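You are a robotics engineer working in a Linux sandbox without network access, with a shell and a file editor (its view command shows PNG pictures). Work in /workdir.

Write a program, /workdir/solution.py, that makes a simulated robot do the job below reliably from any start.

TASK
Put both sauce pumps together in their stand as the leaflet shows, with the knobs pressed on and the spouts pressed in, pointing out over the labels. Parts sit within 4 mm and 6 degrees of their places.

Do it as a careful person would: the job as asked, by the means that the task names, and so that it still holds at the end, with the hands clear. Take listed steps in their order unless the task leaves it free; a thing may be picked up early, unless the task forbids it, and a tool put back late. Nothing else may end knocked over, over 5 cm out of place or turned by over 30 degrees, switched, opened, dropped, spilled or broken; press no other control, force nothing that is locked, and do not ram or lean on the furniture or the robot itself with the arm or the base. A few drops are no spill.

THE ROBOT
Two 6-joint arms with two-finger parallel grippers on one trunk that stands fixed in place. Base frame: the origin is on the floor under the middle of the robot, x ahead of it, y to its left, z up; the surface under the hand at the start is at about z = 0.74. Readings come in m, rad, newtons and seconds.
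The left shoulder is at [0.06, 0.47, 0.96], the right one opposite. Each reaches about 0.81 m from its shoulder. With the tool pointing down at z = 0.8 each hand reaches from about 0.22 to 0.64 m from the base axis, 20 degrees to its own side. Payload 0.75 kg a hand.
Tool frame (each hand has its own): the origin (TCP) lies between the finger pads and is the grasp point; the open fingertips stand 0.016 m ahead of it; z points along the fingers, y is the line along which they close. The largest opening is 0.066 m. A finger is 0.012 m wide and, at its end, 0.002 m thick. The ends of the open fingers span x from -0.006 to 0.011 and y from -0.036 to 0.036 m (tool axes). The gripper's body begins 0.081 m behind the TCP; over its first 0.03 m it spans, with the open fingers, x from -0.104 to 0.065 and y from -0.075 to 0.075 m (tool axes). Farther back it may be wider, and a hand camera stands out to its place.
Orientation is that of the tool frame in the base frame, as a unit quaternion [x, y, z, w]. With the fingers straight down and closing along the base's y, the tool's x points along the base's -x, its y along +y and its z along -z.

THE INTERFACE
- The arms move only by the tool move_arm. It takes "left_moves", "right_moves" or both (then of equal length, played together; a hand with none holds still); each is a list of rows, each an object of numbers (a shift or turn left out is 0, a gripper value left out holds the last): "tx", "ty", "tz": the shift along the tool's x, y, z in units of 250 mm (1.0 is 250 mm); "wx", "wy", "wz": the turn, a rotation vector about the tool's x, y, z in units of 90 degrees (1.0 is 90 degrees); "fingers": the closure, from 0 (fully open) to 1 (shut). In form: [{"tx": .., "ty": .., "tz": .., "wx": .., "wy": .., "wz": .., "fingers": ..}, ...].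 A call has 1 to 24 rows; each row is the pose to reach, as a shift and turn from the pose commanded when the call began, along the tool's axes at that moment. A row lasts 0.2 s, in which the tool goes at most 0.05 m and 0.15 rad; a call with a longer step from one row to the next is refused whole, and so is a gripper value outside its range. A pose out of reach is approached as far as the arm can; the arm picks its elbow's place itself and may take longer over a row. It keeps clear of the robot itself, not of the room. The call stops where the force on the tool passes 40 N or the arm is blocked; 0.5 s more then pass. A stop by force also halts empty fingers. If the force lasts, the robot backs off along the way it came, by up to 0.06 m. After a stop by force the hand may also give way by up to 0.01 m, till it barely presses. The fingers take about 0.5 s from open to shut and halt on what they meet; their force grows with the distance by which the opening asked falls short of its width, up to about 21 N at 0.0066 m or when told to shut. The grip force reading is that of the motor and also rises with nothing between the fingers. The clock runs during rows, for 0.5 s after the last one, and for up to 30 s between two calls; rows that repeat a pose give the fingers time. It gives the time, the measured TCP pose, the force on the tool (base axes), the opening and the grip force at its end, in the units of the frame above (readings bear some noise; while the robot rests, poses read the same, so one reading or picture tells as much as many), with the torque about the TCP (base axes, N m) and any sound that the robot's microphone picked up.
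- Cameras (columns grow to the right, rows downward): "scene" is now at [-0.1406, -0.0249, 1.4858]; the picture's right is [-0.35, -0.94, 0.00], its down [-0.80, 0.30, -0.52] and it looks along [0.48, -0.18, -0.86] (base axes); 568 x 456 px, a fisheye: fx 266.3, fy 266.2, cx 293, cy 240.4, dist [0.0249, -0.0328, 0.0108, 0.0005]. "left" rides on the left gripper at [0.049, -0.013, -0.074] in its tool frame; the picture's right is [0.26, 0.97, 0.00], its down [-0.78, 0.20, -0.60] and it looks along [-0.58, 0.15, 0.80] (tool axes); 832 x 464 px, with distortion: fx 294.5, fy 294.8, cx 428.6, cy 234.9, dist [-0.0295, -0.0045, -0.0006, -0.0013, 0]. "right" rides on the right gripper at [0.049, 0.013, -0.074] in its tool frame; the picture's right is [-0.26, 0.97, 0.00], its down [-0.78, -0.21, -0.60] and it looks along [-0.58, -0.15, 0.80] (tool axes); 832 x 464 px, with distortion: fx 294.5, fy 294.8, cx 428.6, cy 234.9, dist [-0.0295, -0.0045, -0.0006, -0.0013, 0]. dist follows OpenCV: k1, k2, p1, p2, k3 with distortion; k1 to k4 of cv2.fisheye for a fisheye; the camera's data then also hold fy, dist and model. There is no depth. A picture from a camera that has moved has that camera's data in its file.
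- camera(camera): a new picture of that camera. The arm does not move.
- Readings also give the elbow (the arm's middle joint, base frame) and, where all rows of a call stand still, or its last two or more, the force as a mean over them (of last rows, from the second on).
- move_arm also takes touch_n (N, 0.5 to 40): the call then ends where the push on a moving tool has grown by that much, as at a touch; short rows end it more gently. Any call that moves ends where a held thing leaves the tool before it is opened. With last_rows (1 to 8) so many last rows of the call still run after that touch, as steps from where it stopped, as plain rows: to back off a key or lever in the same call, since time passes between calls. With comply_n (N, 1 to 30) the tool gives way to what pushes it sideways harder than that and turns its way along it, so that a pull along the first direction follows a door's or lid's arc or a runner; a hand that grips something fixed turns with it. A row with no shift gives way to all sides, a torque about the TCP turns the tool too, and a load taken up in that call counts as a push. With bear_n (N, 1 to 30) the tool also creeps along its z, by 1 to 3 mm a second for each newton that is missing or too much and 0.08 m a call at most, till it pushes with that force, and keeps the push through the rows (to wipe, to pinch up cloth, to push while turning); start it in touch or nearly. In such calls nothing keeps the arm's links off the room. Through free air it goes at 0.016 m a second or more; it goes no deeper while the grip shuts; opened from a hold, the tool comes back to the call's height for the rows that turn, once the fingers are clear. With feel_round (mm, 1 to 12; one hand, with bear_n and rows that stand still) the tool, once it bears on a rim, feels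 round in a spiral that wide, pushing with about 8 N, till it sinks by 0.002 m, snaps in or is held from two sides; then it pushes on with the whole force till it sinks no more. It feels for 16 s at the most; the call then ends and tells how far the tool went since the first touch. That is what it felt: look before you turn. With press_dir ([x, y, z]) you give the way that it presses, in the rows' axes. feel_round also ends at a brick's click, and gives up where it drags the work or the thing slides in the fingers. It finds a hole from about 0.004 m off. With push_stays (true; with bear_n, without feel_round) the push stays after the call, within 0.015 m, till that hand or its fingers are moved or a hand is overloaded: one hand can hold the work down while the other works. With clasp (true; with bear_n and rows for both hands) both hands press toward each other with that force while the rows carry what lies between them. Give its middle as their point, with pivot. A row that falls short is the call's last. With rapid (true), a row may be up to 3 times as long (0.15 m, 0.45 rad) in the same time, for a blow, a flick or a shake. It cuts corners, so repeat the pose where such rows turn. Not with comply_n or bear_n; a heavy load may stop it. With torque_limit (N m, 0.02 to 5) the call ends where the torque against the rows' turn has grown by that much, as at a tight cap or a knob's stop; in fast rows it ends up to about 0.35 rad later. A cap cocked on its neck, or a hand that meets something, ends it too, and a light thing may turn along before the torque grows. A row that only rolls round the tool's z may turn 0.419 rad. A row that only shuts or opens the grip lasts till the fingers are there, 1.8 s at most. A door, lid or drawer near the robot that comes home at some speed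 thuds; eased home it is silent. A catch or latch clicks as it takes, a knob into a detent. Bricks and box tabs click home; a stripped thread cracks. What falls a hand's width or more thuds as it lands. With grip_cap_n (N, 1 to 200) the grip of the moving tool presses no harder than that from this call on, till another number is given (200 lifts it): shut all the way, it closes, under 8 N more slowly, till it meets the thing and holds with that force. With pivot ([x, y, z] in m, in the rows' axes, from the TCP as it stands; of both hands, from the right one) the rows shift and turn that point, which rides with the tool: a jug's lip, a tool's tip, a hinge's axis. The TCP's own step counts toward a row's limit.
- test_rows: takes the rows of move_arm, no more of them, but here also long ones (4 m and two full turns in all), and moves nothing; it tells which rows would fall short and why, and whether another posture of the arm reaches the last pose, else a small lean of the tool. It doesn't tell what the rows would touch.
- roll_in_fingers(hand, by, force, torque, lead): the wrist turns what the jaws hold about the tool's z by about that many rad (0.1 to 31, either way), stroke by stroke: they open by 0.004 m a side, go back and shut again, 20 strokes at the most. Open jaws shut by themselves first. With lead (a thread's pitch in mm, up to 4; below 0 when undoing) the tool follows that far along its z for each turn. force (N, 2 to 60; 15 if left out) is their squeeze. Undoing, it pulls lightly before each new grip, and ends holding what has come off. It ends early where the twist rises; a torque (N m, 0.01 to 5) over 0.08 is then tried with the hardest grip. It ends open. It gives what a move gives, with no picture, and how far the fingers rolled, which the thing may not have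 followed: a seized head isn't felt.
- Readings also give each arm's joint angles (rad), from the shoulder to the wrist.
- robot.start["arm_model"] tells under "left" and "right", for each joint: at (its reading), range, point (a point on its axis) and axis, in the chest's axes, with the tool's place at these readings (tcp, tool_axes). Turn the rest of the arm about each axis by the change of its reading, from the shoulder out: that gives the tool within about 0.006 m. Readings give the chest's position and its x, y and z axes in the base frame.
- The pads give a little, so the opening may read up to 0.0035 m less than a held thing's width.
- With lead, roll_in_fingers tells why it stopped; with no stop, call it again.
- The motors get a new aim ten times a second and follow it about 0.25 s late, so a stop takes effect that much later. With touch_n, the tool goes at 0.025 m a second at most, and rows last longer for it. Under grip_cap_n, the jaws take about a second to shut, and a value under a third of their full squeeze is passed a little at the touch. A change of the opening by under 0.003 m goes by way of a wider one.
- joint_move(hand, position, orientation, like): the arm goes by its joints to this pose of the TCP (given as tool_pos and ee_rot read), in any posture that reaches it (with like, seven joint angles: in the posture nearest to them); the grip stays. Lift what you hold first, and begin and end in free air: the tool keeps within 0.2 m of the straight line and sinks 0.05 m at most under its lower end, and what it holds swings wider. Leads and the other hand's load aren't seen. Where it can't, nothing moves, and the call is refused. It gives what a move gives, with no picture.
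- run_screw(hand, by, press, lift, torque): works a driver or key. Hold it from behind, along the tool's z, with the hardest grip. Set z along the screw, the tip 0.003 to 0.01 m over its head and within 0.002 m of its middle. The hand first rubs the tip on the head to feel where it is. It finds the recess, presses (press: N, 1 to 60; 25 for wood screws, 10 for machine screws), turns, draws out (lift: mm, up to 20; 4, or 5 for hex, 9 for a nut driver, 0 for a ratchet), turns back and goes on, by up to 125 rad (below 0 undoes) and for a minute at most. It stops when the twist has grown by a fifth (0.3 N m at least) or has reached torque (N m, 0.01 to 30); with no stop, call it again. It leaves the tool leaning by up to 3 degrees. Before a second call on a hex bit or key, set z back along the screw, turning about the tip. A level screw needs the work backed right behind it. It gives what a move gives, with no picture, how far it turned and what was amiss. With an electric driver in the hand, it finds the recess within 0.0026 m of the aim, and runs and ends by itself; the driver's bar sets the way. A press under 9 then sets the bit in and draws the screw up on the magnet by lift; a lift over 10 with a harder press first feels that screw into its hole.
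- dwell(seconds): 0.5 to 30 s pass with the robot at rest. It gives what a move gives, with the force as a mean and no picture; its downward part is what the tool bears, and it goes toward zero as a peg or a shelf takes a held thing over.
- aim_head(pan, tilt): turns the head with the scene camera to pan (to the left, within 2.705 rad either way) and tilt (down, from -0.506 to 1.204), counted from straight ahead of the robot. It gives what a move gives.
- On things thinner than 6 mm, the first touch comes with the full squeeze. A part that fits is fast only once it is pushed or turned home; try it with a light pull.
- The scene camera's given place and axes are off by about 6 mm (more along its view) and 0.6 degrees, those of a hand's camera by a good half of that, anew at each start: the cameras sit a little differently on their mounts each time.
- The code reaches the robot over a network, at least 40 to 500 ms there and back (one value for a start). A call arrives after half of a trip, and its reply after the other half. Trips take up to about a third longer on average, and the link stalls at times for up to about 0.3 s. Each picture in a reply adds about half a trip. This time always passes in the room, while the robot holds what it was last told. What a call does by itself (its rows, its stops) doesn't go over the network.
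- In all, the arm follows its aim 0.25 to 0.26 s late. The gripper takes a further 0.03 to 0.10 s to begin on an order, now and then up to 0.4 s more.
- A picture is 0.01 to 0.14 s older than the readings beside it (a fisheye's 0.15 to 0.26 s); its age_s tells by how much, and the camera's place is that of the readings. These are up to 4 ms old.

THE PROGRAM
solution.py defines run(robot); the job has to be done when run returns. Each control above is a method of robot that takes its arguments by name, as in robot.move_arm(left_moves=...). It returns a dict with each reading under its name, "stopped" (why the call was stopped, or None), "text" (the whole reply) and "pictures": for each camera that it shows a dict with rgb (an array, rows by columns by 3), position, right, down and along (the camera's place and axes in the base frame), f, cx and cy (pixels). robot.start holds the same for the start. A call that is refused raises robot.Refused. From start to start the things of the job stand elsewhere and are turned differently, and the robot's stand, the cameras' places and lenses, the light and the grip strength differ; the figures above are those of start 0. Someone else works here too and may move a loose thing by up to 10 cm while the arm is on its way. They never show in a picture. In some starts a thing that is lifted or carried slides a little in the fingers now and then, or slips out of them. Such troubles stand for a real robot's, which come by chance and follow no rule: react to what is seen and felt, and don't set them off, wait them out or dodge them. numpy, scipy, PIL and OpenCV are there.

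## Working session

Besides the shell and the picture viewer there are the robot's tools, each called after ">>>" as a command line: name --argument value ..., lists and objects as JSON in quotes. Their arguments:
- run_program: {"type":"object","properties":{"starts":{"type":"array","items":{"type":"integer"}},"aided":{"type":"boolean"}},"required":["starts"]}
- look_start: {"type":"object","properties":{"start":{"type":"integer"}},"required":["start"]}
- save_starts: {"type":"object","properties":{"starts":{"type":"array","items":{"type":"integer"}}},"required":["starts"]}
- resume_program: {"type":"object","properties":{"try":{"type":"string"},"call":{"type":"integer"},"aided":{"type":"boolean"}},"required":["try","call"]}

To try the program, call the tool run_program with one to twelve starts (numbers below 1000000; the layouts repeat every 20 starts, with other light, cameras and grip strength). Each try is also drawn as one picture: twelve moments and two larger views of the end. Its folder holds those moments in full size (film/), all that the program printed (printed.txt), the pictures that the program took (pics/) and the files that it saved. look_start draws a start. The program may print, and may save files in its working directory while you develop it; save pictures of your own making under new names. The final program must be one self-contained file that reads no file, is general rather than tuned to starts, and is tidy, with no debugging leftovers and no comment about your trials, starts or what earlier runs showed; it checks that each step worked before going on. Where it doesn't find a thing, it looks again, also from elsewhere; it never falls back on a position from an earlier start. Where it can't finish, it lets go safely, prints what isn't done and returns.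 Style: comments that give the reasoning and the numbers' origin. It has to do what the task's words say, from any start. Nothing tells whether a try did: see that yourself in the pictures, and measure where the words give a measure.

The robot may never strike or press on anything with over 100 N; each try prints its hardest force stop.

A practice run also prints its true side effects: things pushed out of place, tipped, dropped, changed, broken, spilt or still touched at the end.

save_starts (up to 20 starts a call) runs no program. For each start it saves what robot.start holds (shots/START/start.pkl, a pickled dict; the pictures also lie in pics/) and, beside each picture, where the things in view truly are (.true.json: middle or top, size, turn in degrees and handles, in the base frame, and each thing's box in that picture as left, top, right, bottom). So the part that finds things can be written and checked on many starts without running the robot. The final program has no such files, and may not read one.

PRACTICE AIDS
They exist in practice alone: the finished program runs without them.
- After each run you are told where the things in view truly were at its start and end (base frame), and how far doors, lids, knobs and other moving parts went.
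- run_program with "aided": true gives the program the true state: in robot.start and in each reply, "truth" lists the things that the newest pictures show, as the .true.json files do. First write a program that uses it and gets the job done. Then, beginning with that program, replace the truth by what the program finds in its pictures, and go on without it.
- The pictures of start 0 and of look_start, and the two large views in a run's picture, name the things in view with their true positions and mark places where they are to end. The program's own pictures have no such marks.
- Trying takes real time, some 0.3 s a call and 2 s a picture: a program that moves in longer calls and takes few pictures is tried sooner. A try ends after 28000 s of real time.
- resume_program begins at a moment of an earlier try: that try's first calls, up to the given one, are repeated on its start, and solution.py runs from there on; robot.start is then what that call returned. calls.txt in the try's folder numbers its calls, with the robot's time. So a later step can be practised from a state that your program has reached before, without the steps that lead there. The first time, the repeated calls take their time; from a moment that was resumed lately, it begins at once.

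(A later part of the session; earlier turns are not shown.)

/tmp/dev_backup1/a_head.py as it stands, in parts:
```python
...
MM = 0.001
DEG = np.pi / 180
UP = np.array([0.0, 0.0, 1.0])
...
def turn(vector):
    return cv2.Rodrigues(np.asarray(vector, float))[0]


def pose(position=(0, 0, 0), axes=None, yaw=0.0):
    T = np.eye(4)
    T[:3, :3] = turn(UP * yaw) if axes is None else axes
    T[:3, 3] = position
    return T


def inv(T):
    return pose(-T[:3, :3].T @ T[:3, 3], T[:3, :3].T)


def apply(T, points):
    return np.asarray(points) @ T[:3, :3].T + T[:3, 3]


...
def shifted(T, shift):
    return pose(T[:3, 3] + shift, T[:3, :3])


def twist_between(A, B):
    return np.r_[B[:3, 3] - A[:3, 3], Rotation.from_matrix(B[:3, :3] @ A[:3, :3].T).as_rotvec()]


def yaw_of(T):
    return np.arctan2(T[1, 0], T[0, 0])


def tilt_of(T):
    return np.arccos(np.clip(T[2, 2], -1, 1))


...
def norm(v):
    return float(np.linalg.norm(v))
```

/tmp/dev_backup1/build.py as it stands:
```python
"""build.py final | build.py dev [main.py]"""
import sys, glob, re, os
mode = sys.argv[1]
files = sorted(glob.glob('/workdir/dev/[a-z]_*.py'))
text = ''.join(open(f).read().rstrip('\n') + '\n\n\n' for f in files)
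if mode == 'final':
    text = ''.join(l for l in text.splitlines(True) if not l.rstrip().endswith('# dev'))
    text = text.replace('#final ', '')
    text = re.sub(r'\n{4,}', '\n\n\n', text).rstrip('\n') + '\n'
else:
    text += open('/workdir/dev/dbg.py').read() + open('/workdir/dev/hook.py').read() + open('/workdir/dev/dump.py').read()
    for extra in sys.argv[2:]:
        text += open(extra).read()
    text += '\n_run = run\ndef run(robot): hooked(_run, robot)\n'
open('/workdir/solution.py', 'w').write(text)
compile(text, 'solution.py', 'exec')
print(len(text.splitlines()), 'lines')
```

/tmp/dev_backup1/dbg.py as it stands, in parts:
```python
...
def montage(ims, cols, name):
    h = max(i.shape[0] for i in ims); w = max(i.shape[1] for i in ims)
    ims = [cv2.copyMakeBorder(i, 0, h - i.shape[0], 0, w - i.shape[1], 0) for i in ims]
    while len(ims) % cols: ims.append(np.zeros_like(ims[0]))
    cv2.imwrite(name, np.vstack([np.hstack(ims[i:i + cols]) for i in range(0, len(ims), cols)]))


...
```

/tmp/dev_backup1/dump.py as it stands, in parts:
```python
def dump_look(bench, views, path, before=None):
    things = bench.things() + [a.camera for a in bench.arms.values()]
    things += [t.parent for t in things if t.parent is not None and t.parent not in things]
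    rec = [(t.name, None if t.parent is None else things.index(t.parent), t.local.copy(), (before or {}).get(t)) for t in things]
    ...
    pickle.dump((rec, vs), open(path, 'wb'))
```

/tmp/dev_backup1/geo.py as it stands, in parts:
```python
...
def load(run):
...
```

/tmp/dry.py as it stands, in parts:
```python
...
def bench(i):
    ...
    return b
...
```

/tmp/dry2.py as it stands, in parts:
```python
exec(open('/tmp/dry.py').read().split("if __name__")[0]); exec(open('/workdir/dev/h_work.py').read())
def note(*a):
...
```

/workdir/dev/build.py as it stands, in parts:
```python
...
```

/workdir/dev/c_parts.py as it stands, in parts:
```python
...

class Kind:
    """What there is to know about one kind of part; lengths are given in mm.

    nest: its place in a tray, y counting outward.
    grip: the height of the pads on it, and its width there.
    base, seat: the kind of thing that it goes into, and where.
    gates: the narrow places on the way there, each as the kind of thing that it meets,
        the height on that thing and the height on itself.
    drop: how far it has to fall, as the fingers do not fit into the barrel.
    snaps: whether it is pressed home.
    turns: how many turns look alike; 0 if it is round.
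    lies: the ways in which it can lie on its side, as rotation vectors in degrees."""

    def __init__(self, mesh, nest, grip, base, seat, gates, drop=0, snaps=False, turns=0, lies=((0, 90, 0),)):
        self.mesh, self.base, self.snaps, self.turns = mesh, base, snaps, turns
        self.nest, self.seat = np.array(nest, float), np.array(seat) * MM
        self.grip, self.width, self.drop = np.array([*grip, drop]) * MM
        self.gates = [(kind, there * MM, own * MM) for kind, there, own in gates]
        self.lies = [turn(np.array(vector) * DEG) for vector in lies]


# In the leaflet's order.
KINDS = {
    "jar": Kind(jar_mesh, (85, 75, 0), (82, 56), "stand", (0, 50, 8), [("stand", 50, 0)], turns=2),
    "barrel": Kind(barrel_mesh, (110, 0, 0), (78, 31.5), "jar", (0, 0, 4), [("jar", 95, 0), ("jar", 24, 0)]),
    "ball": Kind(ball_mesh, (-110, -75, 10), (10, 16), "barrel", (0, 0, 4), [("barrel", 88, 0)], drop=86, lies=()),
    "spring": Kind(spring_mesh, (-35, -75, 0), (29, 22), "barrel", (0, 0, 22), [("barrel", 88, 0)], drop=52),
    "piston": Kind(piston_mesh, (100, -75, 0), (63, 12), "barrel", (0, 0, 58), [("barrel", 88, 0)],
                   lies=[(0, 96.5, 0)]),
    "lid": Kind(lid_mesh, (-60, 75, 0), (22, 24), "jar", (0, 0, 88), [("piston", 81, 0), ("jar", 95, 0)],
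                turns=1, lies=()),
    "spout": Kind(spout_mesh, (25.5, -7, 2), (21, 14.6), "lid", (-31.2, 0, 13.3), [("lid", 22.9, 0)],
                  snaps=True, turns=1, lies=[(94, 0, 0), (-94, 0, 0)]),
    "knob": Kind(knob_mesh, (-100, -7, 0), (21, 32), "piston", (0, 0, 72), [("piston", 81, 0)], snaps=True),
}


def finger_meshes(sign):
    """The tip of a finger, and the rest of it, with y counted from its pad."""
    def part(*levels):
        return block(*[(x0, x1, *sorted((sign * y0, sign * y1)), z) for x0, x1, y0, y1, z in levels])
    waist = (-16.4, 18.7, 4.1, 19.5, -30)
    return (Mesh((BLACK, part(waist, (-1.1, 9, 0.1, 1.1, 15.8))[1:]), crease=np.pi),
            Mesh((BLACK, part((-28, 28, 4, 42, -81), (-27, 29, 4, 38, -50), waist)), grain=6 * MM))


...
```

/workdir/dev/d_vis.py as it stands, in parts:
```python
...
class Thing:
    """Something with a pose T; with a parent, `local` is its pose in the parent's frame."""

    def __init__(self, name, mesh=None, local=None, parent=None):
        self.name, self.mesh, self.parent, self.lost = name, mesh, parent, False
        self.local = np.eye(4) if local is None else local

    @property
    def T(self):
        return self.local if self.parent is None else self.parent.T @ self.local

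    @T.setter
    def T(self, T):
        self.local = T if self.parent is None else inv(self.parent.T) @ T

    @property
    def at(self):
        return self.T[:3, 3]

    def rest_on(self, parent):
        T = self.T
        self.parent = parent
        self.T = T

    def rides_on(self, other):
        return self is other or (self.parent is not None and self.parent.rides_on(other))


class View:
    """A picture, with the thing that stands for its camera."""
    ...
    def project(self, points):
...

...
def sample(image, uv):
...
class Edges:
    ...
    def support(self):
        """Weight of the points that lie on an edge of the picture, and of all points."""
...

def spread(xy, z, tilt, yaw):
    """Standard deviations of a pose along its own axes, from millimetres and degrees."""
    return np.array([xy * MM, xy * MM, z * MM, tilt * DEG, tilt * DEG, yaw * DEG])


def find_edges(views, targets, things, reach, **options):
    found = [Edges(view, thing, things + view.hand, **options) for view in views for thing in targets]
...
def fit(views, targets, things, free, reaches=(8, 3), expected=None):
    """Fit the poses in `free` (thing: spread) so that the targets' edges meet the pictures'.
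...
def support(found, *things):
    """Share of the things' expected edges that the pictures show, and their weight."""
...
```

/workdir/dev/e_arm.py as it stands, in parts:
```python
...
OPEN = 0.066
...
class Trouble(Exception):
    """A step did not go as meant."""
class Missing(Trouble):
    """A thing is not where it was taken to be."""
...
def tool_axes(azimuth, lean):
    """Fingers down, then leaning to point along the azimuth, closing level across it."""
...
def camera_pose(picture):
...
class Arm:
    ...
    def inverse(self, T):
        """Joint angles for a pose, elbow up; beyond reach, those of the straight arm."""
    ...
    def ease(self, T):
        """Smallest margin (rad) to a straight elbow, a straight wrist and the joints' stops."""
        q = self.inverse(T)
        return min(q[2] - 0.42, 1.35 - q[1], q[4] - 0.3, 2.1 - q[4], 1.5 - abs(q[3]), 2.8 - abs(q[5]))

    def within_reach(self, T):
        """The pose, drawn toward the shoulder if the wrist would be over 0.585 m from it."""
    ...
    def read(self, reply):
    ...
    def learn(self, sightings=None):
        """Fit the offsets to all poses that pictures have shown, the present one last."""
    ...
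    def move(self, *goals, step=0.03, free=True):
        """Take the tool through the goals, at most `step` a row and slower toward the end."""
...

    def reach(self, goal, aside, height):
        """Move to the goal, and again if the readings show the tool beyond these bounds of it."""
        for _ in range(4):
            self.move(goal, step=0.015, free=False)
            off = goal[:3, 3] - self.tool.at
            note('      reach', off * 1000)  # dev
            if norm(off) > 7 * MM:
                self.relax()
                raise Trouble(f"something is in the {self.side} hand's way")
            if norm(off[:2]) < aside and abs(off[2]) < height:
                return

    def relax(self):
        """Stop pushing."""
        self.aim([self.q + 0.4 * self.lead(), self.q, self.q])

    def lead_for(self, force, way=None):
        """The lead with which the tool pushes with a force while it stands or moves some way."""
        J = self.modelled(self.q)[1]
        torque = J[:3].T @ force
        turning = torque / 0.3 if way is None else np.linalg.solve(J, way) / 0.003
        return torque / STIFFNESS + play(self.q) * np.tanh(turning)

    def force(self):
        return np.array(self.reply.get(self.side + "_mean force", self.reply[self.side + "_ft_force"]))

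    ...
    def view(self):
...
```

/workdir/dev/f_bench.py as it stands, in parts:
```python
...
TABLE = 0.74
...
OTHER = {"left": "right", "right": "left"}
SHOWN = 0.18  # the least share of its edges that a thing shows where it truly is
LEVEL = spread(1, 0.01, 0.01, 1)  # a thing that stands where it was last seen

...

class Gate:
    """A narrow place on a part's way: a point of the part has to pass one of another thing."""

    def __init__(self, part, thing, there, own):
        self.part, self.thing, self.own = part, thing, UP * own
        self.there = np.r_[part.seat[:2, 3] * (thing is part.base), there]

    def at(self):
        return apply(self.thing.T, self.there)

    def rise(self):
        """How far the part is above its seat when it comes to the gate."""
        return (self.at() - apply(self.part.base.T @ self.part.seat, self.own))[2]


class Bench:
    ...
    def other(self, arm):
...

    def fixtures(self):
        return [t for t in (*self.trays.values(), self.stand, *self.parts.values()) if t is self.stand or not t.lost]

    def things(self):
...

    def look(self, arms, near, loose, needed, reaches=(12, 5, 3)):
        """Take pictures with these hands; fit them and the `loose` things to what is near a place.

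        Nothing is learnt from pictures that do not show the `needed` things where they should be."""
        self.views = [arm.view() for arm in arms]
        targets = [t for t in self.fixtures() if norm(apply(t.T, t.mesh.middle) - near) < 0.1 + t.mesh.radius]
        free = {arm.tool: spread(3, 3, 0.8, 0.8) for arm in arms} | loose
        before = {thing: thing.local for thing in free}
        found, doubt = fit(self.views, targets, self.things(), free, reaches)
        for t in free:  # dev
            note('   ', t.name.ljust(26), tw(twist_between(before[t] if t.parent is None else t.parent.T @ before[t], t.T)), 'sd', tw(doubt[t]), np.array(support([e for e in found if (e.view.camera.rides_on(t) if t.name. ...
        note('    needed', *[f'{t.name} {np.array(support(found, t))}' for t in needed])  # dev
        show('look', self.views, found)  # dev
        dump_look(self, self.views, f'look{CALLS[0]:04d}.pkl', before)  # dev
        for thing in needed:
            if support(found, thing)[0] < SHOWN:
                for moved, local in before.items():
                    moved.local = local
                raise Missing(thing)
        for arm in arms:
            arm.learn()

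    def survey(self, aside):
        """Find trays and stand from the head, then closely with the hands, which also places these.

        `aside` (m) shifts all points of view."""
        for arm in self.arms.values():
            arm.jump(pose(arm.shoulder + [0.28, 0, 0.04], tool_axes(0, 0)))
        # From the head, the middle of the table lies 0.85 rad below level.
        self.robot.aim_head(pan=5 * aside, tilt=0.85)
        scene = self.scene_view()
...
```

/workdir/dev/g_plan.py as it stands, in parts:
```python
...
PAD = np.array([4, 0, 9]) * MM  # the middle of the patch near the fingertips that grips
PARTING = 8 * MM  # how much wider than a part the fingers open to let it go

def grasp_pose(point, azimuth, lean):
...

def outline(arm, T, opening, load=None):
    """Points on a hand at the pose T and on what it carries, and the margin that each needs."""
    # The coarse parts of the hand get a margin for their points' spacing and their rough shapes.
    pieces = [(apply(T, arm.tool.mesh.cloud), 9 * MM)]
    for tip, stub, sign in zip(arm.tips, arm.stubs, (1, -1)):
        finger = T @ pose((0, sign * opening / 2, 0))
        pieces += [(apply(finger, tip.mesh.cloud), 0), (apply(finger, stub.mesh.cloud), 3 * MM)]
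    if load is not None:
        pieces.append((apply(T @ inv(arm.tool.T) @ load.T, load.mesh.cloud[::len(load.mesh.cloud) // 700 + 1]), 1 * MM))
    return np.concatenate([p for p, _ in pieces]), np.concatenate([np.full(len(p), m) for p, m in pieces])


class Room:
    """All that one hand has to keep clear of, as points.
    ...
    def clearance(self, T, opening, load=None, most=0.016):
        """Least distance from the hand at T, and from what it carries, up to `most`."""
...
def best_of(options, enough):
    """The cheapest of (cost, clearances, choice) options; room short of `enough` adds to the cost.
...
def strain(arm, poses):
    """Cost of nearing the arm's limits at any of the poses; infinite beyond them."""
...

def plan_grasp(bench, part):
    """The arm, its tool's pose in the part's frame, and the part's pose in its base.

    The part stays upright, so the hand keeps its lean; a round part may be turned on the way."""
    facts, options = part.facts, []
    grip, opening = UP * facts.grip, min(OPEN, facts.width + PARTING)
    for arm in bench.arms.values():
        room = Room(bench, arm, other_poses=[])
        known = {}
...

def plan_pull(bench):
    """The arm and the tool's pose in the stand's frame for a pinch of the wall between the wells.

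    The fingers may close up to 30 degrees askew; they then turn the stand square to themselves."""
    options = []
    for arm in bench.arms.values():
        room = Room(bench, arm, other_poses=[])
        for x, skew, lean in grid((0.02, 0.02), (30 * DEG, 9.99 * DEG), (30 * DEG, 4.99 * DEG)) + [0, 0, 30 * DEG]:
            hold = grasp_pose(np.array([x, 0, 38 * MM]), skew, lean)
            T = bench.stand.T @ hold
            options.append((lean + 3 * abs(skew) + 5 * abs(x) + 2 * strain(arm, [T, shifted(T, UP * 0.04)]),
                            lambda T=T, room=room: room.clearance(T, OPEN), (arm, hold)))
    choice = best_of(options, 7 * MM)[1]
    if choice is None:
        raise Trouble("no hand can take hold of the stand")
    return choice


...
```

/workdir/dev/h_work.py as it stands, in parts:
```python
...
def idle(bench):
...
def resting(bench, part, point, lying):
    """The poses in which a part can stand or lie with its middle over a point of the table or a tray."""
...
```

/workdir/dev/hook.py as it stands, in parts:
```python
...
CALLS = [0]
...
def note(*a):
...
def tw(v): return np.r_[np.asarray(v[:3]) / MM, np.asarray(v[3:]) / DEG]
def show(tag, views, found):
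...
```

```bash
cd /workdir; export OMP_NUM_THREADS=1; python - <<'EOF'
exec(open('/tmp/dry.py').read().split("if __name__")[0])
b=bench(0); m=b.robot.start['arm_model']['left']
print(m['range'], b.arms['left'].links, b.arms['left'].shoulder, b.arms['right'].shoulder)
for i in range(0,20,2):
    b=bench(i); print([(t.at[:2].round(3).tolist(), round(yaw_of(t.T)/DEG)) for t in b.trays.values()])
EOF
python - <<'EOF'
import pickle,glob,numpy as np
np.set_printoptions(precision=2,suppress=True)
q=np.array([r[3][s+'_joint angles'] for f in glob.glob('/workdir/runs/012_*/log.pkl') for r in pickle.load(open(f,'rb')) for s in('left','right') if s+'_joint angles' in r[3]])
print(q.min(0),q.max(0))
EOF
```

```text
[[-3.05433, 3.05433], [-1.81514, 1.22173], [0.0, 0.0], [0.03491, 3.10669], [-3.05433, 3.05433], [-1.8326, 2.19911], [-3.05433, 3.05433]] [0.31 0.3  0.2 ] [0.06 0.47 0.96] [ 0.06 -0.47  0.96]
[([0.575, 0.225], 0), ([0.575, -0.325], 0)]
[([0.575, 0.225], 0), ([0.526, -0.323], 6)]
[([0.575, 0.225], 0), ([0.527, -0.335], -2)]
[([0.568, 0.235], -1), ([0.567, -0.329], 2)]
[([0.575, 0.225], 0), ([0.538, -0.313], -2)]
[([0.565, 0.227], 0), ([0.554, -0.31], -7)]
[([0.575, 0.225], 0), ([0.541, -0.341], 0)]
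[([0.575, 0.225], 0), ([0.551, -0.323], -3)]
[([0.571, 0.229], -1), ([0.553, -0.326], -2)]
[([0.575, 0.225], 0), ([0.548, -0.316], 0)]
[-0.03 -0.23  0.    0.59 -1.23  0.34 -1.83] [1.37 1.15 0.   2.35 1.08 1.68 2.05]
```

```bash
cd /workdir/dev; cp -r /workdir/dev /tmp/dev_backup2; python - <<'EOF'
def sub(f, a, b, n=1):
    s=open(f).read(); assert s.count(a)>=1, (f,a); open(f,'w').write(s.replace(a,b) if n==0 else s.replace(a,b,n))
def between(f, a, b, new):
    s=open(f).read(); i=s.index(a); j=len(s) if b is None else s.index(b,i); open(f,'w').write(s[:i]+new+s[j:])

# ---- head: spread moves up, as the kinds use it
sub('d_vis.py','''def spread(xy, z, tilt, yaw):
    """Standard deviations of a pose along its own axes, from millimetres and degrees."""
    return np.array([xy * MM, xy * MM, z * MM, tilt * DEG, tilt * DEG, yaw * DEG])


''','')
sub('a_head.py','def yaw_of(T):','''def spread(xy, z, tilt, yaw):
    """Standard deviations of a pose along its own axes, from millimetres and degrees."""
    return np.array([xy * MM, xy * MM, z * MM, tilt * DEG, tilt * DEG, yaw * DEG])


def yaw_of(T):''')
between('c_parts.py','class Kind:','def finger_meshes','''class Kind:
    """What there is to know about one kind of part; lengths are given in mm, angles in degrees.

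    nest: its place in a tray, y counting outward.
    grip: the height of the pads on it, and its width there.
    base, seat: the kind of thing that it goes into, and where.
    slack: the spread of its pose in that seat, from the gaps round it.
    gates: the narrow places on the way there, each as the kind of thing that it meets,
        the height on that thing and the height on itself.
    drop: how far it has to fall, as the fingers do not fit into the barrel.
    snaps: whether it is pressed home.
    turns: how many turns look alike; 0 if it is round.
    stands: whether it stays upright on a flat surface.
    lies: the other ways in which its shape lets it rest there, as rotation vectors."""

    def __init__(self, mesh, nest, grip, base, seat, slack, gates,
                 drop=0, snaps=False, turns=0, stands=True, lies=()):
        self.mesh, self.base, self.snaps, self.turns, self.stands = mesh, base, snaps, turns, stands
        self.nest, self.seat, self.slack = np.array(nest, float), np.array(seat) * MM, spread(*slack)
        self.grip, self.width, self.drop = np.array([*grip, drop]) * MM
        self.gates = [(kind, there * MM, own * MM) for kind, there, own in gates]
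        self.lies = [turn(np.array(vector) * DEG) for vector in lies]


# In the leaflet's order.
KINDS = {
    "jar": Kind(jar_mesh, nest=(85, 75, 0), grip=(82, 56), base="stand", seat=(0, 50, 8),
                slack=(0.7, 0.2, 0.2, 0.7), gates=[("stand", 50, 0)], turns=2),
    "barrel": Kind(barrel_mesh, nest=(110, 0, 0), grip=(78, 31.5), base="jar", seat=(0, 0, 4),
                   slack=(0.5, 0.2, 0.8, 0.01), gates=[("jar", 95, 0), ("jar", 24, 0)], lies=[(0, 90, 0)]),
    "ball": Kind(ball_mesh, nest=(-110, -75, 10), grip=(10.5, 16), base="barrel", seat=(0, 0, 4),
                 slack=(0.5, 0.2, 0.01, 0.01), gates=[("barrel", 88, 0)], drop=83),
    "spring": Kind(spring_mesh, nest=(-35, -75, 0), grip=(29, 22), base="barrel", seat=(0, 0, 22),
                   slack=(0.7, 0.2, 0.5, 0.01), gates=[("barrel", 88, 0)], drop=52, lies=[(0, 90, 0)]),
    "piston": Kind(piston_mesh, nest=(100, -75, 0), grip=(63, 12), base="barrel", seat=(0, 0, 58),
                   slack=(0.5, 1, 3, 0.01), gates=[("barrel", 88, 0)], lies=[(0, 96.5, 0)]),
    "lid": Kind(lid_mesh, nest=(-60, 75, 0), grip=(22, 24), base="jar", seat=(0, 0, 88),
                slack=(0.6, 0.4, 0.3, 0.7), gates=[("piston", 81, 0), ("jar", 95, 0)], turns=1),
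    "spout": Kind(spout_mesh, nest=(25.5, -7, 2), grip=(21, 14.6), base="lid", seat=(-31.2, 0, 13.3),
                  slack=(0.3, 0.5, 1, 4), gates=[("lid", 22.9, 0)], snaps=True, turns=1,
                  stands=False, lies=[(94, 0, 0), (-94, 0, 0)]),
    "knob": Kind(knob_mesh, nest=(-100, -7, 0), grip=(21, 32), base="piston", seat=(0, 0, 72),
                 slack=(0.3, 0.5, 1, 0.01), gates=[("piston", 81, 0)], snaps=True,
                 lies=[(0, 61, 0), (0, 90, 0), (0, 180, 0)]),
}


''')
sub('d_vis.py','''    def rest_on(self, parent):''','''    @property
    def root(self):
        return self if self.parent is None else self.parent.root

    def rest_on(self, parent):''')

# ---- arm
sub('e_arm.py','''        """Smallest margin (rad) to a straight elbow, a straight wrist and the joints' stops."""
        q = self.inverse(T)
        return min(q[2] - 0.42, 1.35 - q[1],''','''        """Smallest margin (rad) to a straight or folded elbow, a straight wrist and the joints' stops."""
        q = self.inverse(T)
        return min(q[2] - 0.42, 2.6 - q[2], 1.35 - q[1],''')
between('e_arm.py','    def reach(self','    def relax','''    def reach(self, goal, aside, height):
        """Move down to the goal, and again if the readings show the tool beyond these bounds of it."""
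        for _ in range(4):
            self.move(goal, step=0.015, free=False)
            off = self.tool.at - goal[:3, 3]
            note('      reach', off * 1000)  # dev
            if norm(off[:2]) < aside and abs(off[2]) < height or off[2] > 7 * MM:
                break
        if norm(off) > 7 * MM:
            raise Trouble(f"something is in the {self.side} hand's way")

    def lower(self, goal, step):
        """Go to the goal, downward step by step; stop where something holds the hand up."""
        height = self.tool.at[2] - goal[2, 3]
        for rise in np.linspace(height, 0, max(1, int(height / step + 0.75)) + 1)[1:]:
            self.move(shifted(goal, UP * rise), step=0.01, free=False)
            note('  down', round(rise * 1000, 1), (self.tool.at - goal[:3, 3]) * 1000, self.force())  # dev
            # The arm gives by about a millimetre for each newton.
            if self.tool.at[2] - goal[2, 3] - rise > 4 * MM and self.force()[2] > 3:
                break

    def lift(self, height):
        self.move(self.within_reach(shifted(self.tool.T, UP * height)), free=self.held is None)

''')

# ---- bench
sub('f_bench.py','''SHOWN = 0.18  # the least share of its edges that a thing shows where it truly is
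''','')
sub('f_bench.py','''    def fixtures(self):''','''    def idle(self):
        return [arm for arm in self.arms.values() if arm.held is None]

    def holder(self, part):
        return next((arm for arm in self.arms.values() if arm.held is part), None)

    def fixtures(self):''')
between('f_bench.py','    def look(self','    def survey','''    def look(self, arms, near, needed=(), loose=(), reaches=(12, 5, 3)):
        """Take pictures with these hands; fit them and the `loose` things to what is near a place.

        Nothing is learnt from pictures that do not show the `needed` things where they should be."""
        self.views, loose = [arm.view() for arm in arms], dict(loose)
        targets = [t for t in self.fixtures() if norm(apply(t.T, t.mesh.middle) - near) < 0.1 + t.mesh.radius]
        # The stand may get nudged against the trays, so only the one in question is the measure.
        anchor = needed[0].root if needed else None
        if anchor in (self.stand, *self.trays.values()) and anchor not in loose:
            targets = [t for t in targets if t.root is anchor or t in needed]
        seated = [part for part in self.parts.values() if part.done and part in targets]
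        free = {arm.tool: spread(3, 3, 0.8, 0.8) for arm in arms} | {t: t.facts.slack for t in seated} | loose
        before = {thing: thing.local for thing in free}
        found, doubt = fit(self.views, targets, self.things(), free, reaches, {t: t.seat for t in seated})
        for t in free:  # dev
            if t not in seated or t in needed: note('   ', t.name.ljust(26), tw(twist_between(before[t] if t.parent is None else t.parent.T @ before[t], t.T)), 'sd', tw(doubt[t]), np.array(support([e for e in found if (e.view.camera.rides_on(t) if t.name.endswith('hand') else e.thing is t or e.thing.parent is t and t.mesh is None)])))  # dev
        note('    needed', *[f'{t.name} {np.array(support(found, *[u for u in targets if u.rides_on(t)]))}' for t in needed])  # dev
        show('look', self.views, found)  # dev
        dump_look(self, self.views, f'look{CALLS[0]:04d}.pkl', before)  # dev
        for thing in needed:
            share, weight = support(found, thing, *[t for t in targets if t.rides_on(thing)])
            # By chance, up to a tenth of a part's edges match, and up to 0.3 of the stand's straight
            # grey ones. A thing that is all but hidden has the benefit of the doubt.
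            if (share * weight + 1) / (weight + 2) < (0.36 if thing is self.stand else 0.22):
                for moved, local in before.items():
                    moved.local = local
                raise Missing(thing)
        for arm in arms:
            arm.learn()

''')

# ---- plan
between('g_plan.py','def plan_grasp','def plan_pull','''def holds(part):
    """The tool's poses in a part's frame with the fingers closing level on it, from above."""
    grip = UP * part.facts.grip
    # A jar is taken by its flat sides, all else from any side.
    azimuths = np.arange(-180, 180, 180 if part.kind == "jar" else 15) * DEG
    if part.upright():
        return [grasp_pose(grip, azimuth, lean) for azimuth in azimuths for lean in np.arange(0, 51, 5) * DEG]
    picks = [part.T @ grasp_pose(grip, azimuth, lean) for azimuth in azimuths for lean in np.arange(-180, 180, 7.5) * DEG]
    picks = [T for T in picks if abs(T[2, 1]) < np.sin(8 * DEG) and tilt_of(T) > 120 * DEG]
    # On a part that lies, the corners of the fingertips stay 1.5 mm above what it lies on.
    floor = apply(part.T, part.mesh.corners)[:, 2].min() + 1.5 * MM
    return [inv(part.T) @ shifted(T, UP * max(0, floor - apply(T, CORNERS)[:, 2].min())) for T in picks]


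def remembered(function):
    """Many plans lead to the same pose of the tool, which is then worked out only once."""
    known = {}

    def recall(T, value):
        key = (T.round(5) + 0.0).tobytes(), value
        if key not in known:
            known[key] = function(T, value)
        return known[key]
    return recall


def plan_move(bench, part, goals, rise):
    """The arm, its tool's pose in the part's frame, and the best of the (cost, pose) goals; or None.

    The part has to come down to its goal from `rise` above it."""
    holder, options = bench.holder(part), []
    opening = min(OPEN, part.facts.width + PARTING)
    for arm in [holder] if holder else bench.arms.values():
        room = Room(bench, arm, other_poses=[])
        gap = remembered(lambda T, wide, room=room: min(room.clearance(shifted(T, UP * h), wide) for h in (0, 0.02)))
        # With the hand upright and unrolled, the camera looks along the arm and has the best view.
        cost = remembered(lambda T, height, arm=arm: 2 * strain(arm, [T, shifted(T, UP * height)])
                          + 0.5 * (np.pi - tilt_of(T)) + 0.15 * abs(arm.inverse(T)[5]))
        for hold in [inv(part.T) @ arm.tool.T] if holder else holds(part):
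            pick = part.T @ hold
            first = 0 if holder else cost(pick, 0.05)
            # The table is no obstacle to the fingertips on a part that lies.
            picks = [] if holder else [(shifted(pick, UP * 3.5 * MM * (not part.upright())), min(OPEN, opening + 6 * MM))]
            for extra, goal in goals if first < np.inf else []:
                ends = picks + [(goal @ hold, opening)]
                options.append((first + extra + cost(goal @ hold, rise),
                                lambda ends=ends, gap=gap: min(gap(*end) for end in ends), (arm, hold, goal)))
    return best_of(options, 5 * MM)[1]


def plan_fitting(bench, part):
    """Plan the way to where a part is let go in its seat; it may be turned as far as it looks alike."""
    facts = part.facts
    spins = np.arange(0, 360, 360 / (facts.turns or 24)) * DEG
    goals = [(0, part.base.T @ part.seat @ pose(UP * facts.drop, yaw=spin)) for spin in spins]
    return plan_move(bench, part, goals, part.gates[0].rise() + 0.03 - facts.drop)


def spare_spots(bench):
    """Places on the free strip of table, 90 mm in front of the trays."""
    return [np.r_[tray.at[:2] - [0.255, inward * bench.arms[side].outward], TABLE]
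            for side, tray in bench.trays.items() for inward in (-0.03, 0.05)]


def plan_turning(bench, part):
    """Plan to put a part down on a spare spot: upright if it can be, else lying a better way."""
    goals = []
    for spot in spare_spots(bench):
        if part.facts.stands:
            goals += [(0, T) for T in resting(part, spot, [np.eye(3)], 15)]
        goals += [(4 + tilt_of(T), T) for T in resting(part, spot, part.facts.lies, 15)]
    return plan_move(bench, part, [(cost, shifted(T, UP * 3.5 * MM)) for cost, T in goals], 0.04)


''')
sub('g_plan.py','''PARTING =''','''CORNERS = np.array([[-1, 0, 16], [9, 0, 16]]) * MM  # of the fingertips
PARTING =''')
sub('g_plan.py','''def outline(''','''def resting(part, point, attitudes, step):
    """A part's poses with its middle over a point that it rests on, in each attitude every `step` degrees."""
    poses = []
    for axes in attitudes:
        low = (part.mesh.corners @ axes[2]).min()
        for yaw in np.arange(0, 360, step) * DEG:
            turned = turn(UP * yaw) @ axes
            poses.append(pose([*(point - turned @ part.mesh.middle)[:2], point[2] - low], turned))
    return poses


def outline(''')
sub('g_plan.py','''    options = []
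    for arm in bench.arms.values():
        room = Room(bench, arm, other_poses=[])
        for x, skew''','''    options = []
    for arm in bench.idle():
        room = Room(bench, arm, other_poses=[])
        for x, skew''')
sub('f_bench.py','''

class Gate:''','''
    def upright(self):
        return tilt_of(self.T) < 20 * DEG


class Gate:''')
EOF
export OMP_NUM_THREADS=1; cat > /tmp/dry3.py <<'EOF'
exec(open('/tmp/dry.py').read().split("if __name__")[0])
def lean(T): return (np.pi-tilt_of(T))/DEG
kind=sys.argv[1]
for side in sys.argv[2].split(','):
    b=bench(5); b.stand.T=pose((0.40,-0.04,0.74))
    for k,part in b.parts.items():
        if k==(kind,side): break
        part.parent=part.base; part.local=part.seat; part.done=True
    nest=part.at.copy(); part.rest_on(None)
    spots=spare_spots(b)
    for name,pt in [('nest',np.r_[nest[:2]+[-0.04,-0.03*np.sign(nest[1])*(kind!='piston')+0.035*np.sign(nest[1])*(kind=='piston')],0.744])]+[(f'spot{i}',p) for i,p in enumerate(spots) if i in ((0,1) if side=='left' else (2,3))]:
        for axes in part.facts.lies:
            t0=time.time(); out=[]
            for T in resting(part,pt,[axes],30):
                part.T=T; p=plan_fitting(b,part); tag='D'
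                if p is None:
                    p=plan_turning(b,part); tag='-' if p is None else 'U' if tilt_of(p[2])<.1 else 'l'
                out.append(tag+('' if p is None else f"{p[0].side[0]}{lean(T@p[1]):.0f}/{lean(p[2]@p[1]):.0f}"))
            print(side,name,pt[:2],round(tilt_of(T)/DEG),' '.join(out),'%.0fs'%(time.time()-t0),flush=True)
EOF
(timeout 560 python /tmp/dry3.py barrel left > /tmp/o1; timeout 200 python /tmp/dry3.py spring right >> /tmp/o1) & (timeout 300 python /tmp/dry3.py spout left,right > /tmp/o2; timeout 250 python /tmp/dry3.py piston left >> /tmp/o2); wait; cat /tmp/o1 /tmp/o2
```

```text
left nest [0.65 0.19] 90 - - - - - Ul30/60 - Ul37/52 - - ll37/38 - 23s
left spot0 [0.32 0.26] 90 Ul30/60 Ul30/60 Ul30/60 Ul30/60 Ul8/82 ll8/8 Ul30/60 Ul30/60 Ul30/60 Ul15/75 Ul22/67 Ul30/60 41s
left spot1 [0.32 0.17] 90 Ul30/60 Ul30/60 Ul45/45 Ul30/60 ll0/0 Ul8/82 Ul30/60 Ul45/45 Ul30/60 Ul0/90 Ul0/90 Ul22/67 45s
right nest [ 0.47 -0.21] 90 Dr15/75 Dr15/75 lr8/8 lr0/0 lr0/0 lr8/8 Dr22/67 lr8/8 Dr22/67 lr0/0 Dr30/60 Dr22/67 32s
right spot2 [ 0.28 -0.34] 90 Dr30/60 Dr30/60 Dr30/60 Dr37/52 Dr37/53 Dr30/60 lr8/8 lr8/8 lr8/8 Dr30/60 Dr37/52 Dr30/60 10s
right spot3 [ 0.28 -0.26] 90 Dr30/60 Dr22/67 lr0/0 Dr37/52 Dr37/53 Dr37/52 Dr22/67 lr8/8 lr8/8 Dr22/67 Dr30/60 Dr30/60 11s
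left nest [0.56 0.19] 94 ll4/4 - ll11/11 ll4/4 ll4/4 ll4/4 Dl49/45 Dl42/52 ll4/4 Dl42/52 Dl42/52 - 18s
left nest [0.56 0.19] 94 ll4/4 - ll19/19 ll4/4 ll4/4 ll4/4 ll4/4 ll4/4 ll4/4 ll4/4 ll4/4 - 22s
left spot0 [0.32 0.26] 94 Dl49/45 ll4/4 ll4/4 ll4/4 Dl42/52 Dl49/45 ll4/4 ll4/4 ll4/4 ll4/4 Dl49/45 Dl49/45 14s
left spot0 [0.32 0.26] 94 ll4/4 ll4/4 ll4/4 ll4/4 ll4/4 ll12/12 ll4/4 ll4/4 ll4/4 ll4/4 ll4/4 ll4/4 29s
left spot1 [0.32 0.17] 94 ll4/4 ll4/4 ll4/4 Dl49/45 Dl42/52 Dl49/45 ll4/4 ll4/4 ll4/4 Dl42/52 Dl49/45 ll4/4 19s
left spot1 [0.32 0.17] 94 ll4/4 ll4/4 ll4/4 ll4/4 ll4/4 ll4/4 Dr49/45 ll4/4 ll4/4 ll4/4 ll4/4 ll4/4 28s
right nest [ 0.52 -0.28] 94 lr4/4 lr4/4 lr4/4 lr4/4 lr4/4 lr4/4 lr4/4 lr4/4 lr4/4 lr4/4 lr19/19 lr19/19 28s
right nest [ 0.52 -0.28] 94 lr4/4 Dr49/45 Dr42/52 lr4/4 lr4/4 lr4/4 Dr49/45 lr4/4 lr4/4 lr4/4 lr11/11 - 20s
right spot2 [ 0.28 -0.34] 94 lr11/11 lr19/19 lr12/12 lr12/12 lr12/12 lr12/12 lr12/12 lr26/26 lr11/11 lr11/11 lr11/11 lr11/11 20s
right spot2 [ 0.28 -0.34] 94 Dr42/52 Dr42/52 lr11/11 lr11/11 lr11/11 lr11/11 lr11/11 lr26/26 lr12/12 lr12/12 lr12/12 lr12/12 15s
right spot3 [ 0.28 -0.26] 94 lr11/11 lr11/11 lr4/4 lr4/4 lr4/4 lr4/4 lr12/12 lr12/12 lr11/11 lr11/11 lr4/4 lr4/4 21s
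right spot3 [ 0.28 -0.26] 94 Dr42/52 Dr49/45 Dr49/45 lr11/11 lr4/4 lr4/4 lr11/11 Dr42/52 Dr42/52 lr12/12 lr4/4 lr4/4 11s
left nest [ 0.6  -0.28] 96 lr16/16 lr16/16 lr16/16 lr9/9 Dr36/60 Dr44/52 lr9/9 - lr1/1 - lr1/1 lr16/16 25s
left spot0 [0.32 0.26] 96 Dl29/68 Dl29/67 Dl36/60 Dl29/68 ll1/1 ll1/1 Dl21/75 Dl36/60 Dl36/60 Dl21/75 Dl29/67 Dl29/68 8s
left spot1 [0.32 0.17] 96 Dl29/68 Dl29/67 Dl29/67 Dl29/68 ll1/1 Dl14/82 Dl29/68 Dl36/60 Dl36/60 Dl21/75 ll1/1 Dl21/75 8s
```

```bash
cd /workdir; export OMP_NUM_THREADS=1; cat > /tmp/edge.py <<'EOF'
exec(open('/tmp/dry.py').read().split("if __name__")[0]); exec(open('/workdir/dev/dbg.py').read())
ims=[]
for i in (0,3,8,11,14,17):
    p=pickle.load(open(f'/workdir/shots/{i}/start.pkl','rb'))['pictures']['scene']; v=View(p,Thing('c',None,camera_pose(p)))
    X,Y=np.meshgrid(np.arange(0.85,0.0,-0.0025),np.arange(0.65,-0.65,-0.0025),indexing='ij')
    im=sample(np.ascontiguousarray(v.rgb[...,::-1]),v.project(np.dstack([X,Y,X*0+TABLE])))
    im=(255*(im/255)**.7).astype(np.uint8)
    for x in (0.2,0.3): im[int((0.85-x)/0.0025),::6]=(0,255,0)
    ims.append(im)
montage(ims,3,'/workdir/m1.png')
EOF
python /tmp/edge.py
```

```text
(no output)
```

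View /workdir/m1.png

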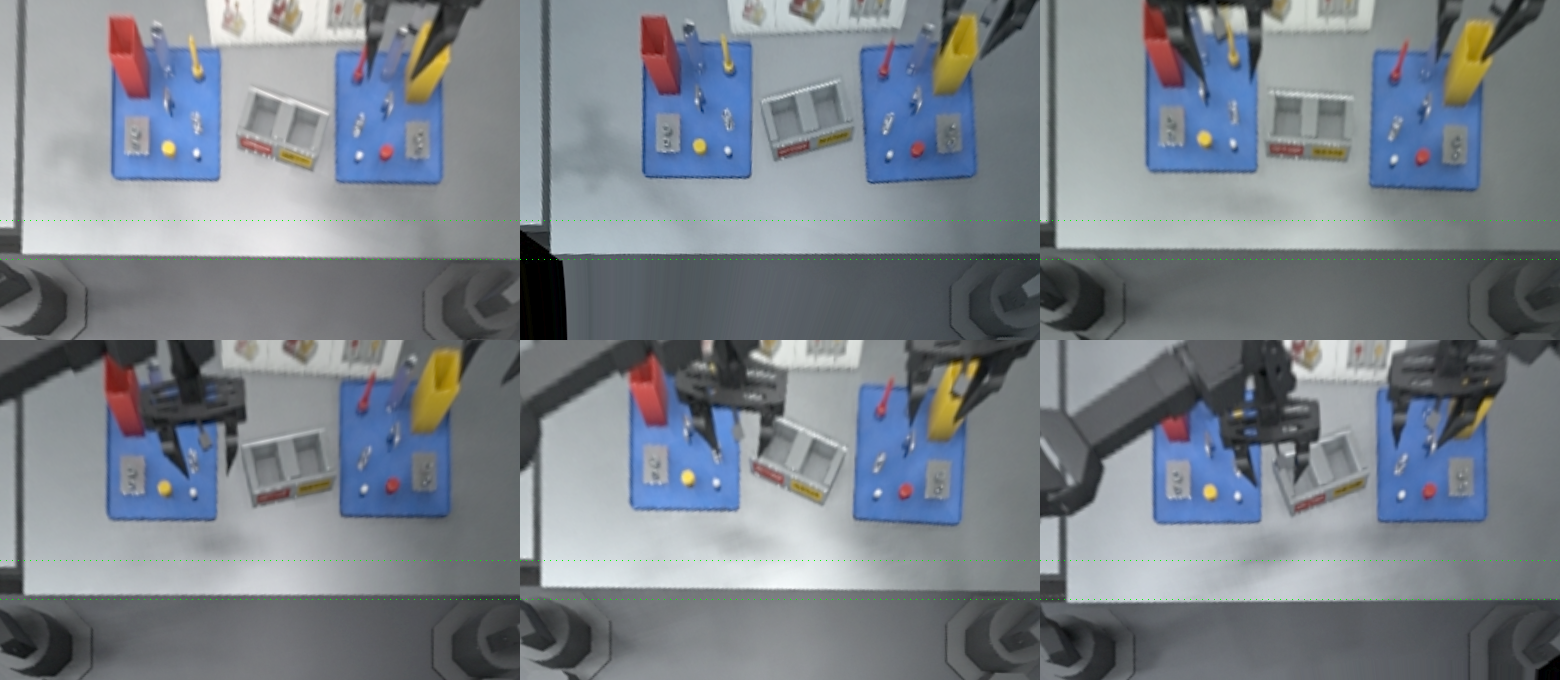

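```bash
cd /workdir; export OMP_NUM_THREADS=1; cat > /tmp/pp.py <<'EOF'
src=open('/tmp/dry2.py').read().split("if __name__=='__main__'")[0]; exec(src)
B=b=bench(19)
for part in b.parts.values(): part.parent=part.base; part.local=part.seat; part.done=True
tip=CORNERS.mean(0); L,Rr=b.arms.values()
def touch(arm,az,lean,y,S):
    axes=tool_axes(-az*DEG*arm.outward,lean*DEG); return S@pose(np.array([-65,y*arm.outward,28])*MM-axes@tip,axes)
S0=pose((0.40,-0.045,0.74)); 
for y in (82,):
  for az in (20,35,45,55,65):
    row=[]
    for lean in (30,40,50,60):
        c=[];e=[];h=[]
        for S in (S0,pose((0.595,-0.06,0.74),yaw=.2),pose((0.595,-0.06,0.74),yaw=-.2)):
            b.stand.T=S
            for a in (L,Rr):
                T=touch(a,az,lean,y,S); e.append(a.ease(T))
                c.append(Room(b,a,[]).clearance(shifted(T,-0.03*S[:3,0]),0,most=.04))
        b.stand.T=S0; T=touch(L,az,lean,y,S0); To=touch(Rr,az,lean,y,S0)
        hh=cKDTree(outline(Rr,To,0)[0]).query(outline(L,T,0)[0])[0].min()
        pts=np.concatenate([apply(t.T,t.mesh.cloud) for t in b.parts.values()]); hp=cKDTree(pts).query(outline(L,T,0)[0])[0].min()
        pts=apply(b.stand.T,b.stand.mesh.cloud); hs=cKDTree(pts).query(outline(L,T,0)[0])[0].min()
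        row.append(f'l{lean}: ease {min(e):.2f} room {min(c)*1000:.0f} hands {hh*1000:.0f} pump {hp*1000:.0f} st {hs*1000:.0f}')
    print(y,az,' | '.join(row))
EOF
python /tmp/pp.py
```

```text
82 20 l30: ease 0.07 room 10 hands 35 pump 6 st 0 | l40: ease -0.23 room 25 hands 47 pump 17 st 1 | l50: ease -1.52 room 7 hands 58 pump 18 st 0 | l60: ease -1.57 room -5 hands 68 pump 19 st 1
82 35 l30: ease -0.10 room 12 hands 54 pump 9 st 0 | l40: ease -0.74 room 25 hands 81 pump 17 st 1 | l50: ease -1.02 room 6 hands 100 pump 18 st 1 | l60: ease -1.34 room -7 hands 117 pump 19 st 1
82 45 l30: ease -0.22 room 13 hands 46 pump 12 st 0 | l40: ease -1.26 room 25 hands 86 pump 17 st 1 | l50: ease -1.40 room 6 hands 128 pump 18 st 1 | l60: ease -1.50 room -8 hands 151 pump 19 st 1
82 55 l30: ease -0.24 room 13 hands 41 pump 13 st 0 | l40: ease -1.41 room 25 hands 88 pump 18 st 0 | l50: ease -1.51 room 6 hands 137 pump 18 st 0 | l60: ease -1.55 room -7 hands 159 pump 19 st 1
82 65 l30: ease -0.13 room 12 hands 39 pump 15 st 0 | l40: ease -0.86 room 25 hands 92 pump 18 st 0 | l50: ease -1.28 room 6 hands 146 pump 18 st 0 | l60: ease -1.37 room -8 hands 159 pump 19 st 0
```

```bash
cd /workdir; export OMP_NUM_THREADS=1; cat > /tmp/pp.py <<'EOF'
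src=open('/tmp/dry2.py').read().split("if __name__=='__main__'")[0]; exec(src)
B=b=bench(19)
for part in b.parts.values(): part.parent=part.base; part.local=part.seat; part.done=True
tip=CORNERS.mean(0); L,Rr=b.arms.values()
def touch(arm,az,lean,roll,y,z,S):
    axes=tool_axes(-az*DEG*arm.outward,lean*DEG)@turn(UP*roll*DEG*arm.outward); return S@pose(np.array([-65,y*arm.outward,z])*MM-axes@tip,axes)
S0=pose((0.39,-0.045,0.74)); b.stand.T=S0
pump=cKDTree(np.concatenate([apply(t.T,t.mesh.cloud) for t in b.parts.values()]))
res=[]
for y,z in ((88,36),):
  for az in range(-30,91,15):
    for lean in range(10,41,5):
      for roll in range(-90,91,30):
        e=min(a.ease(touch(a,az,lean,roll,y,z,S)) for S in (S0,pose((0.5,-0.05,0.74)),pose((0.59,-0.06,0.74),yaw=.1),pose((0.59,-0.06,0.74),yaw=-.1)) for a in (L,Rr))
        if e<0: continue
        T=touch(L,az,lean,roll,y,z,S0); To=touch(Rr,az,lean,roll,y,z,S0); o=outline(L,T,0)[0]
        hh=cKDTree(outline(Rr,To,0)[0]).query(o)[0].min(); hp=pump.query(o)[0].min()
        p=apply(inv(S0),o); p=p[(p[:,2]<0.05)&(p[:,1]<0.1)]; k=p[:,0].argmax()
        res.append((hp,f'y{y} az{az} lean{lean} roll{roll}: ease {e:.2f} hands {hh*1000:.0f} pump {hp*1000:.0f} contact {p[k]*1000}'))
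for r in sorted(res)[::-1][:16]: print(r[1])
EOF
python /tmp/pp.py
```

```text
y88 az0 lean40 roll60: ease 0.11 hands 0 pump 19 contact [-62.45  84.13  38.4 ]
y88 az0 lean40 roll0: ease 0.12 hands 26 pump 19 contact [-61.22  88.81  39.43]
y88 az90 lean40 roll0: ease 0.01 hands 122 pump 19 contact [-56.89  98.99  49.82]
y88 az90 lean40 roll-60: ease 0.02 hands 171 pump 19 contact [-51.94  99.92  49.03]
y88 az90 lean40 roll-90: ease 0.02 hands 175 pump 19 contact [-54.55  99.58  47.47]
y88 az90 lean40 roll-30: ease 0.02 hands 127 pump 19 contact [-54.76  92.69  49.41]
y88 az90 lean35 roll-30: ease 0.05 hands 99 pump 18 contact [-54.76  91.51  49.76]
y88 az90 lean35 roll0: ease 0.06 hands 93 pump 17 contact [-56.89  99.89  49.22]
y88 az90 lean40 roll30: ease 0.00 hands 127 pump 17 contact [-55.23  99.82  46.27]
y88 az0 lean40 roll30: ease 0.12 hands 1 pump 17 contact [-61.32  86.4   39.35]
y88 az90 lean35 roll-90: ease 0.05 hands 164 pump 16 contact [-54.55  98.54  48.43]
y88 az90 lean30 roll0: ease 0.03 hands 65 pump 15 contact [-56.89  99.82  49.55]
y88 az90 lean35 roll-60: ease 0.05 hands 151 pump 14 contact [-51.48  99.4   49.56]
y88 az75 lean25 roll0: ease 0.02 hands 27 pump 13 contact [-58.87  86.3   49.76]
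y88 az15 lean30 roll0: ease 0.10 hands 40 pump 12 contact [-60.55  87.95  38.72]
y88 az0 lean35 roll60: ease 0.10 hands 0 pump 12 contact [-62.25  84.13  38.17]
```

```bash
cd /workdir; export OMP_NUM_THREADS=1; python - <<'EOF'
exec(open('/tmp/ed.py').read())
sub('h_work.py','''        # Aslant from the arm's own side, the hand stays clear of the spout.
        axes = tool_axes(-35 * DEG * arm.outward, 40 * DEG)
        touch = stand.T @ pose(np.array([-65, 78 * arm.outward, 28]) * MM - axes @ tip, axes)''','''        # Leaning so, the hands stay 15 mm from the spouts and 35 mm from each other.
        axes = tool_axes(-7 * DEG * arm.outward, 38 * DEG)
        touch = stand.T @ pose(np.array([-66, 87 * arm.outward, 32]) * MM - axes @ tip, axes)''')
EOF
(timeout 500 python /tmp/dry2.py push 0 5 7 14 > /tmp/o1 2>&1 &  timeout 500 python /tmp/dry2.py push 4 13 17 18 19 10 > /tmp/o2 2>&1; wait); cat /tmp/o1 /tmp/o2 | cut -c1-150
```

```text
0 [ 0.53 -0.06] -16 [ 0.4  -0.05  0.74]
pushed [ 11.33  -1.99   0.     0.     0.   -12.12]
19 [0.16 0.34]
7s
5 [ 0.59 -0.04] 12 [ 0.4  -0.04  0.74]
pushed [ 6.33 -4.89  0.    0.    0.    8.34]
31 [0.16 0.33]
7s
7 [ 0.6  -0.04] -1 [ 0.4  -0.04  0.74]
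pushed [ 8.21 -1.07  0.    0.    0.   -0.98]
32 [0.17 0.33]
8s
14 [ 0.52 -0.05] -24 [ 0.4  -0.05  0.74]
pushed [  8.82  17.98   0.     0.     0.   -12.51]
19 [0.18 0.34]
7s
4 [ 0.57 -0.05] -29 [ 0.4  -0.05  0.74]
pushed [ 10.8   17.17   0.     0.     0.   -17.74]
27 [0.14 0.35]
8s
13 [ 0.61 -0.06] -3 [ 0.4  -0.06  0.74]
pushed [ 8.35 -4.38  0.    0.    0.   -6.68]
33 [0.12 0.33]
8s
17 [ 0.52 -0.05] 21 [ 0.4  -0.05  0.74]
pushed [ 11.82 -11.59   0.     0.     0.    13.35]
18 [0.17 0.35]
7s
18 [ 0.6  -0.05] -22 [ 0.4  -0.05  0.74]
pushed [ 11.45   6.37   0.     0.     0.   -18.22]
31 [0.14 0.34]
7s
19 [ 0.61 -0.04] 16 [ 0.4  -0.05  0.74]
pushed [ 9.35 -4.97  0.    0.    0.   12.29]
33 [0.15 0.36]
7s
10 [ 0.5  -0.04] -5 [ 0.4  -0.03  0.74]
pushed [ 7.24 -5.16  0.    0.    0.   -8.81]
15 [0.2  0.34]
6s
```

```bash
cd /workdir; rm -f dev/resume.txt; python dev/build.py dev
```

```text
1959 lines
```

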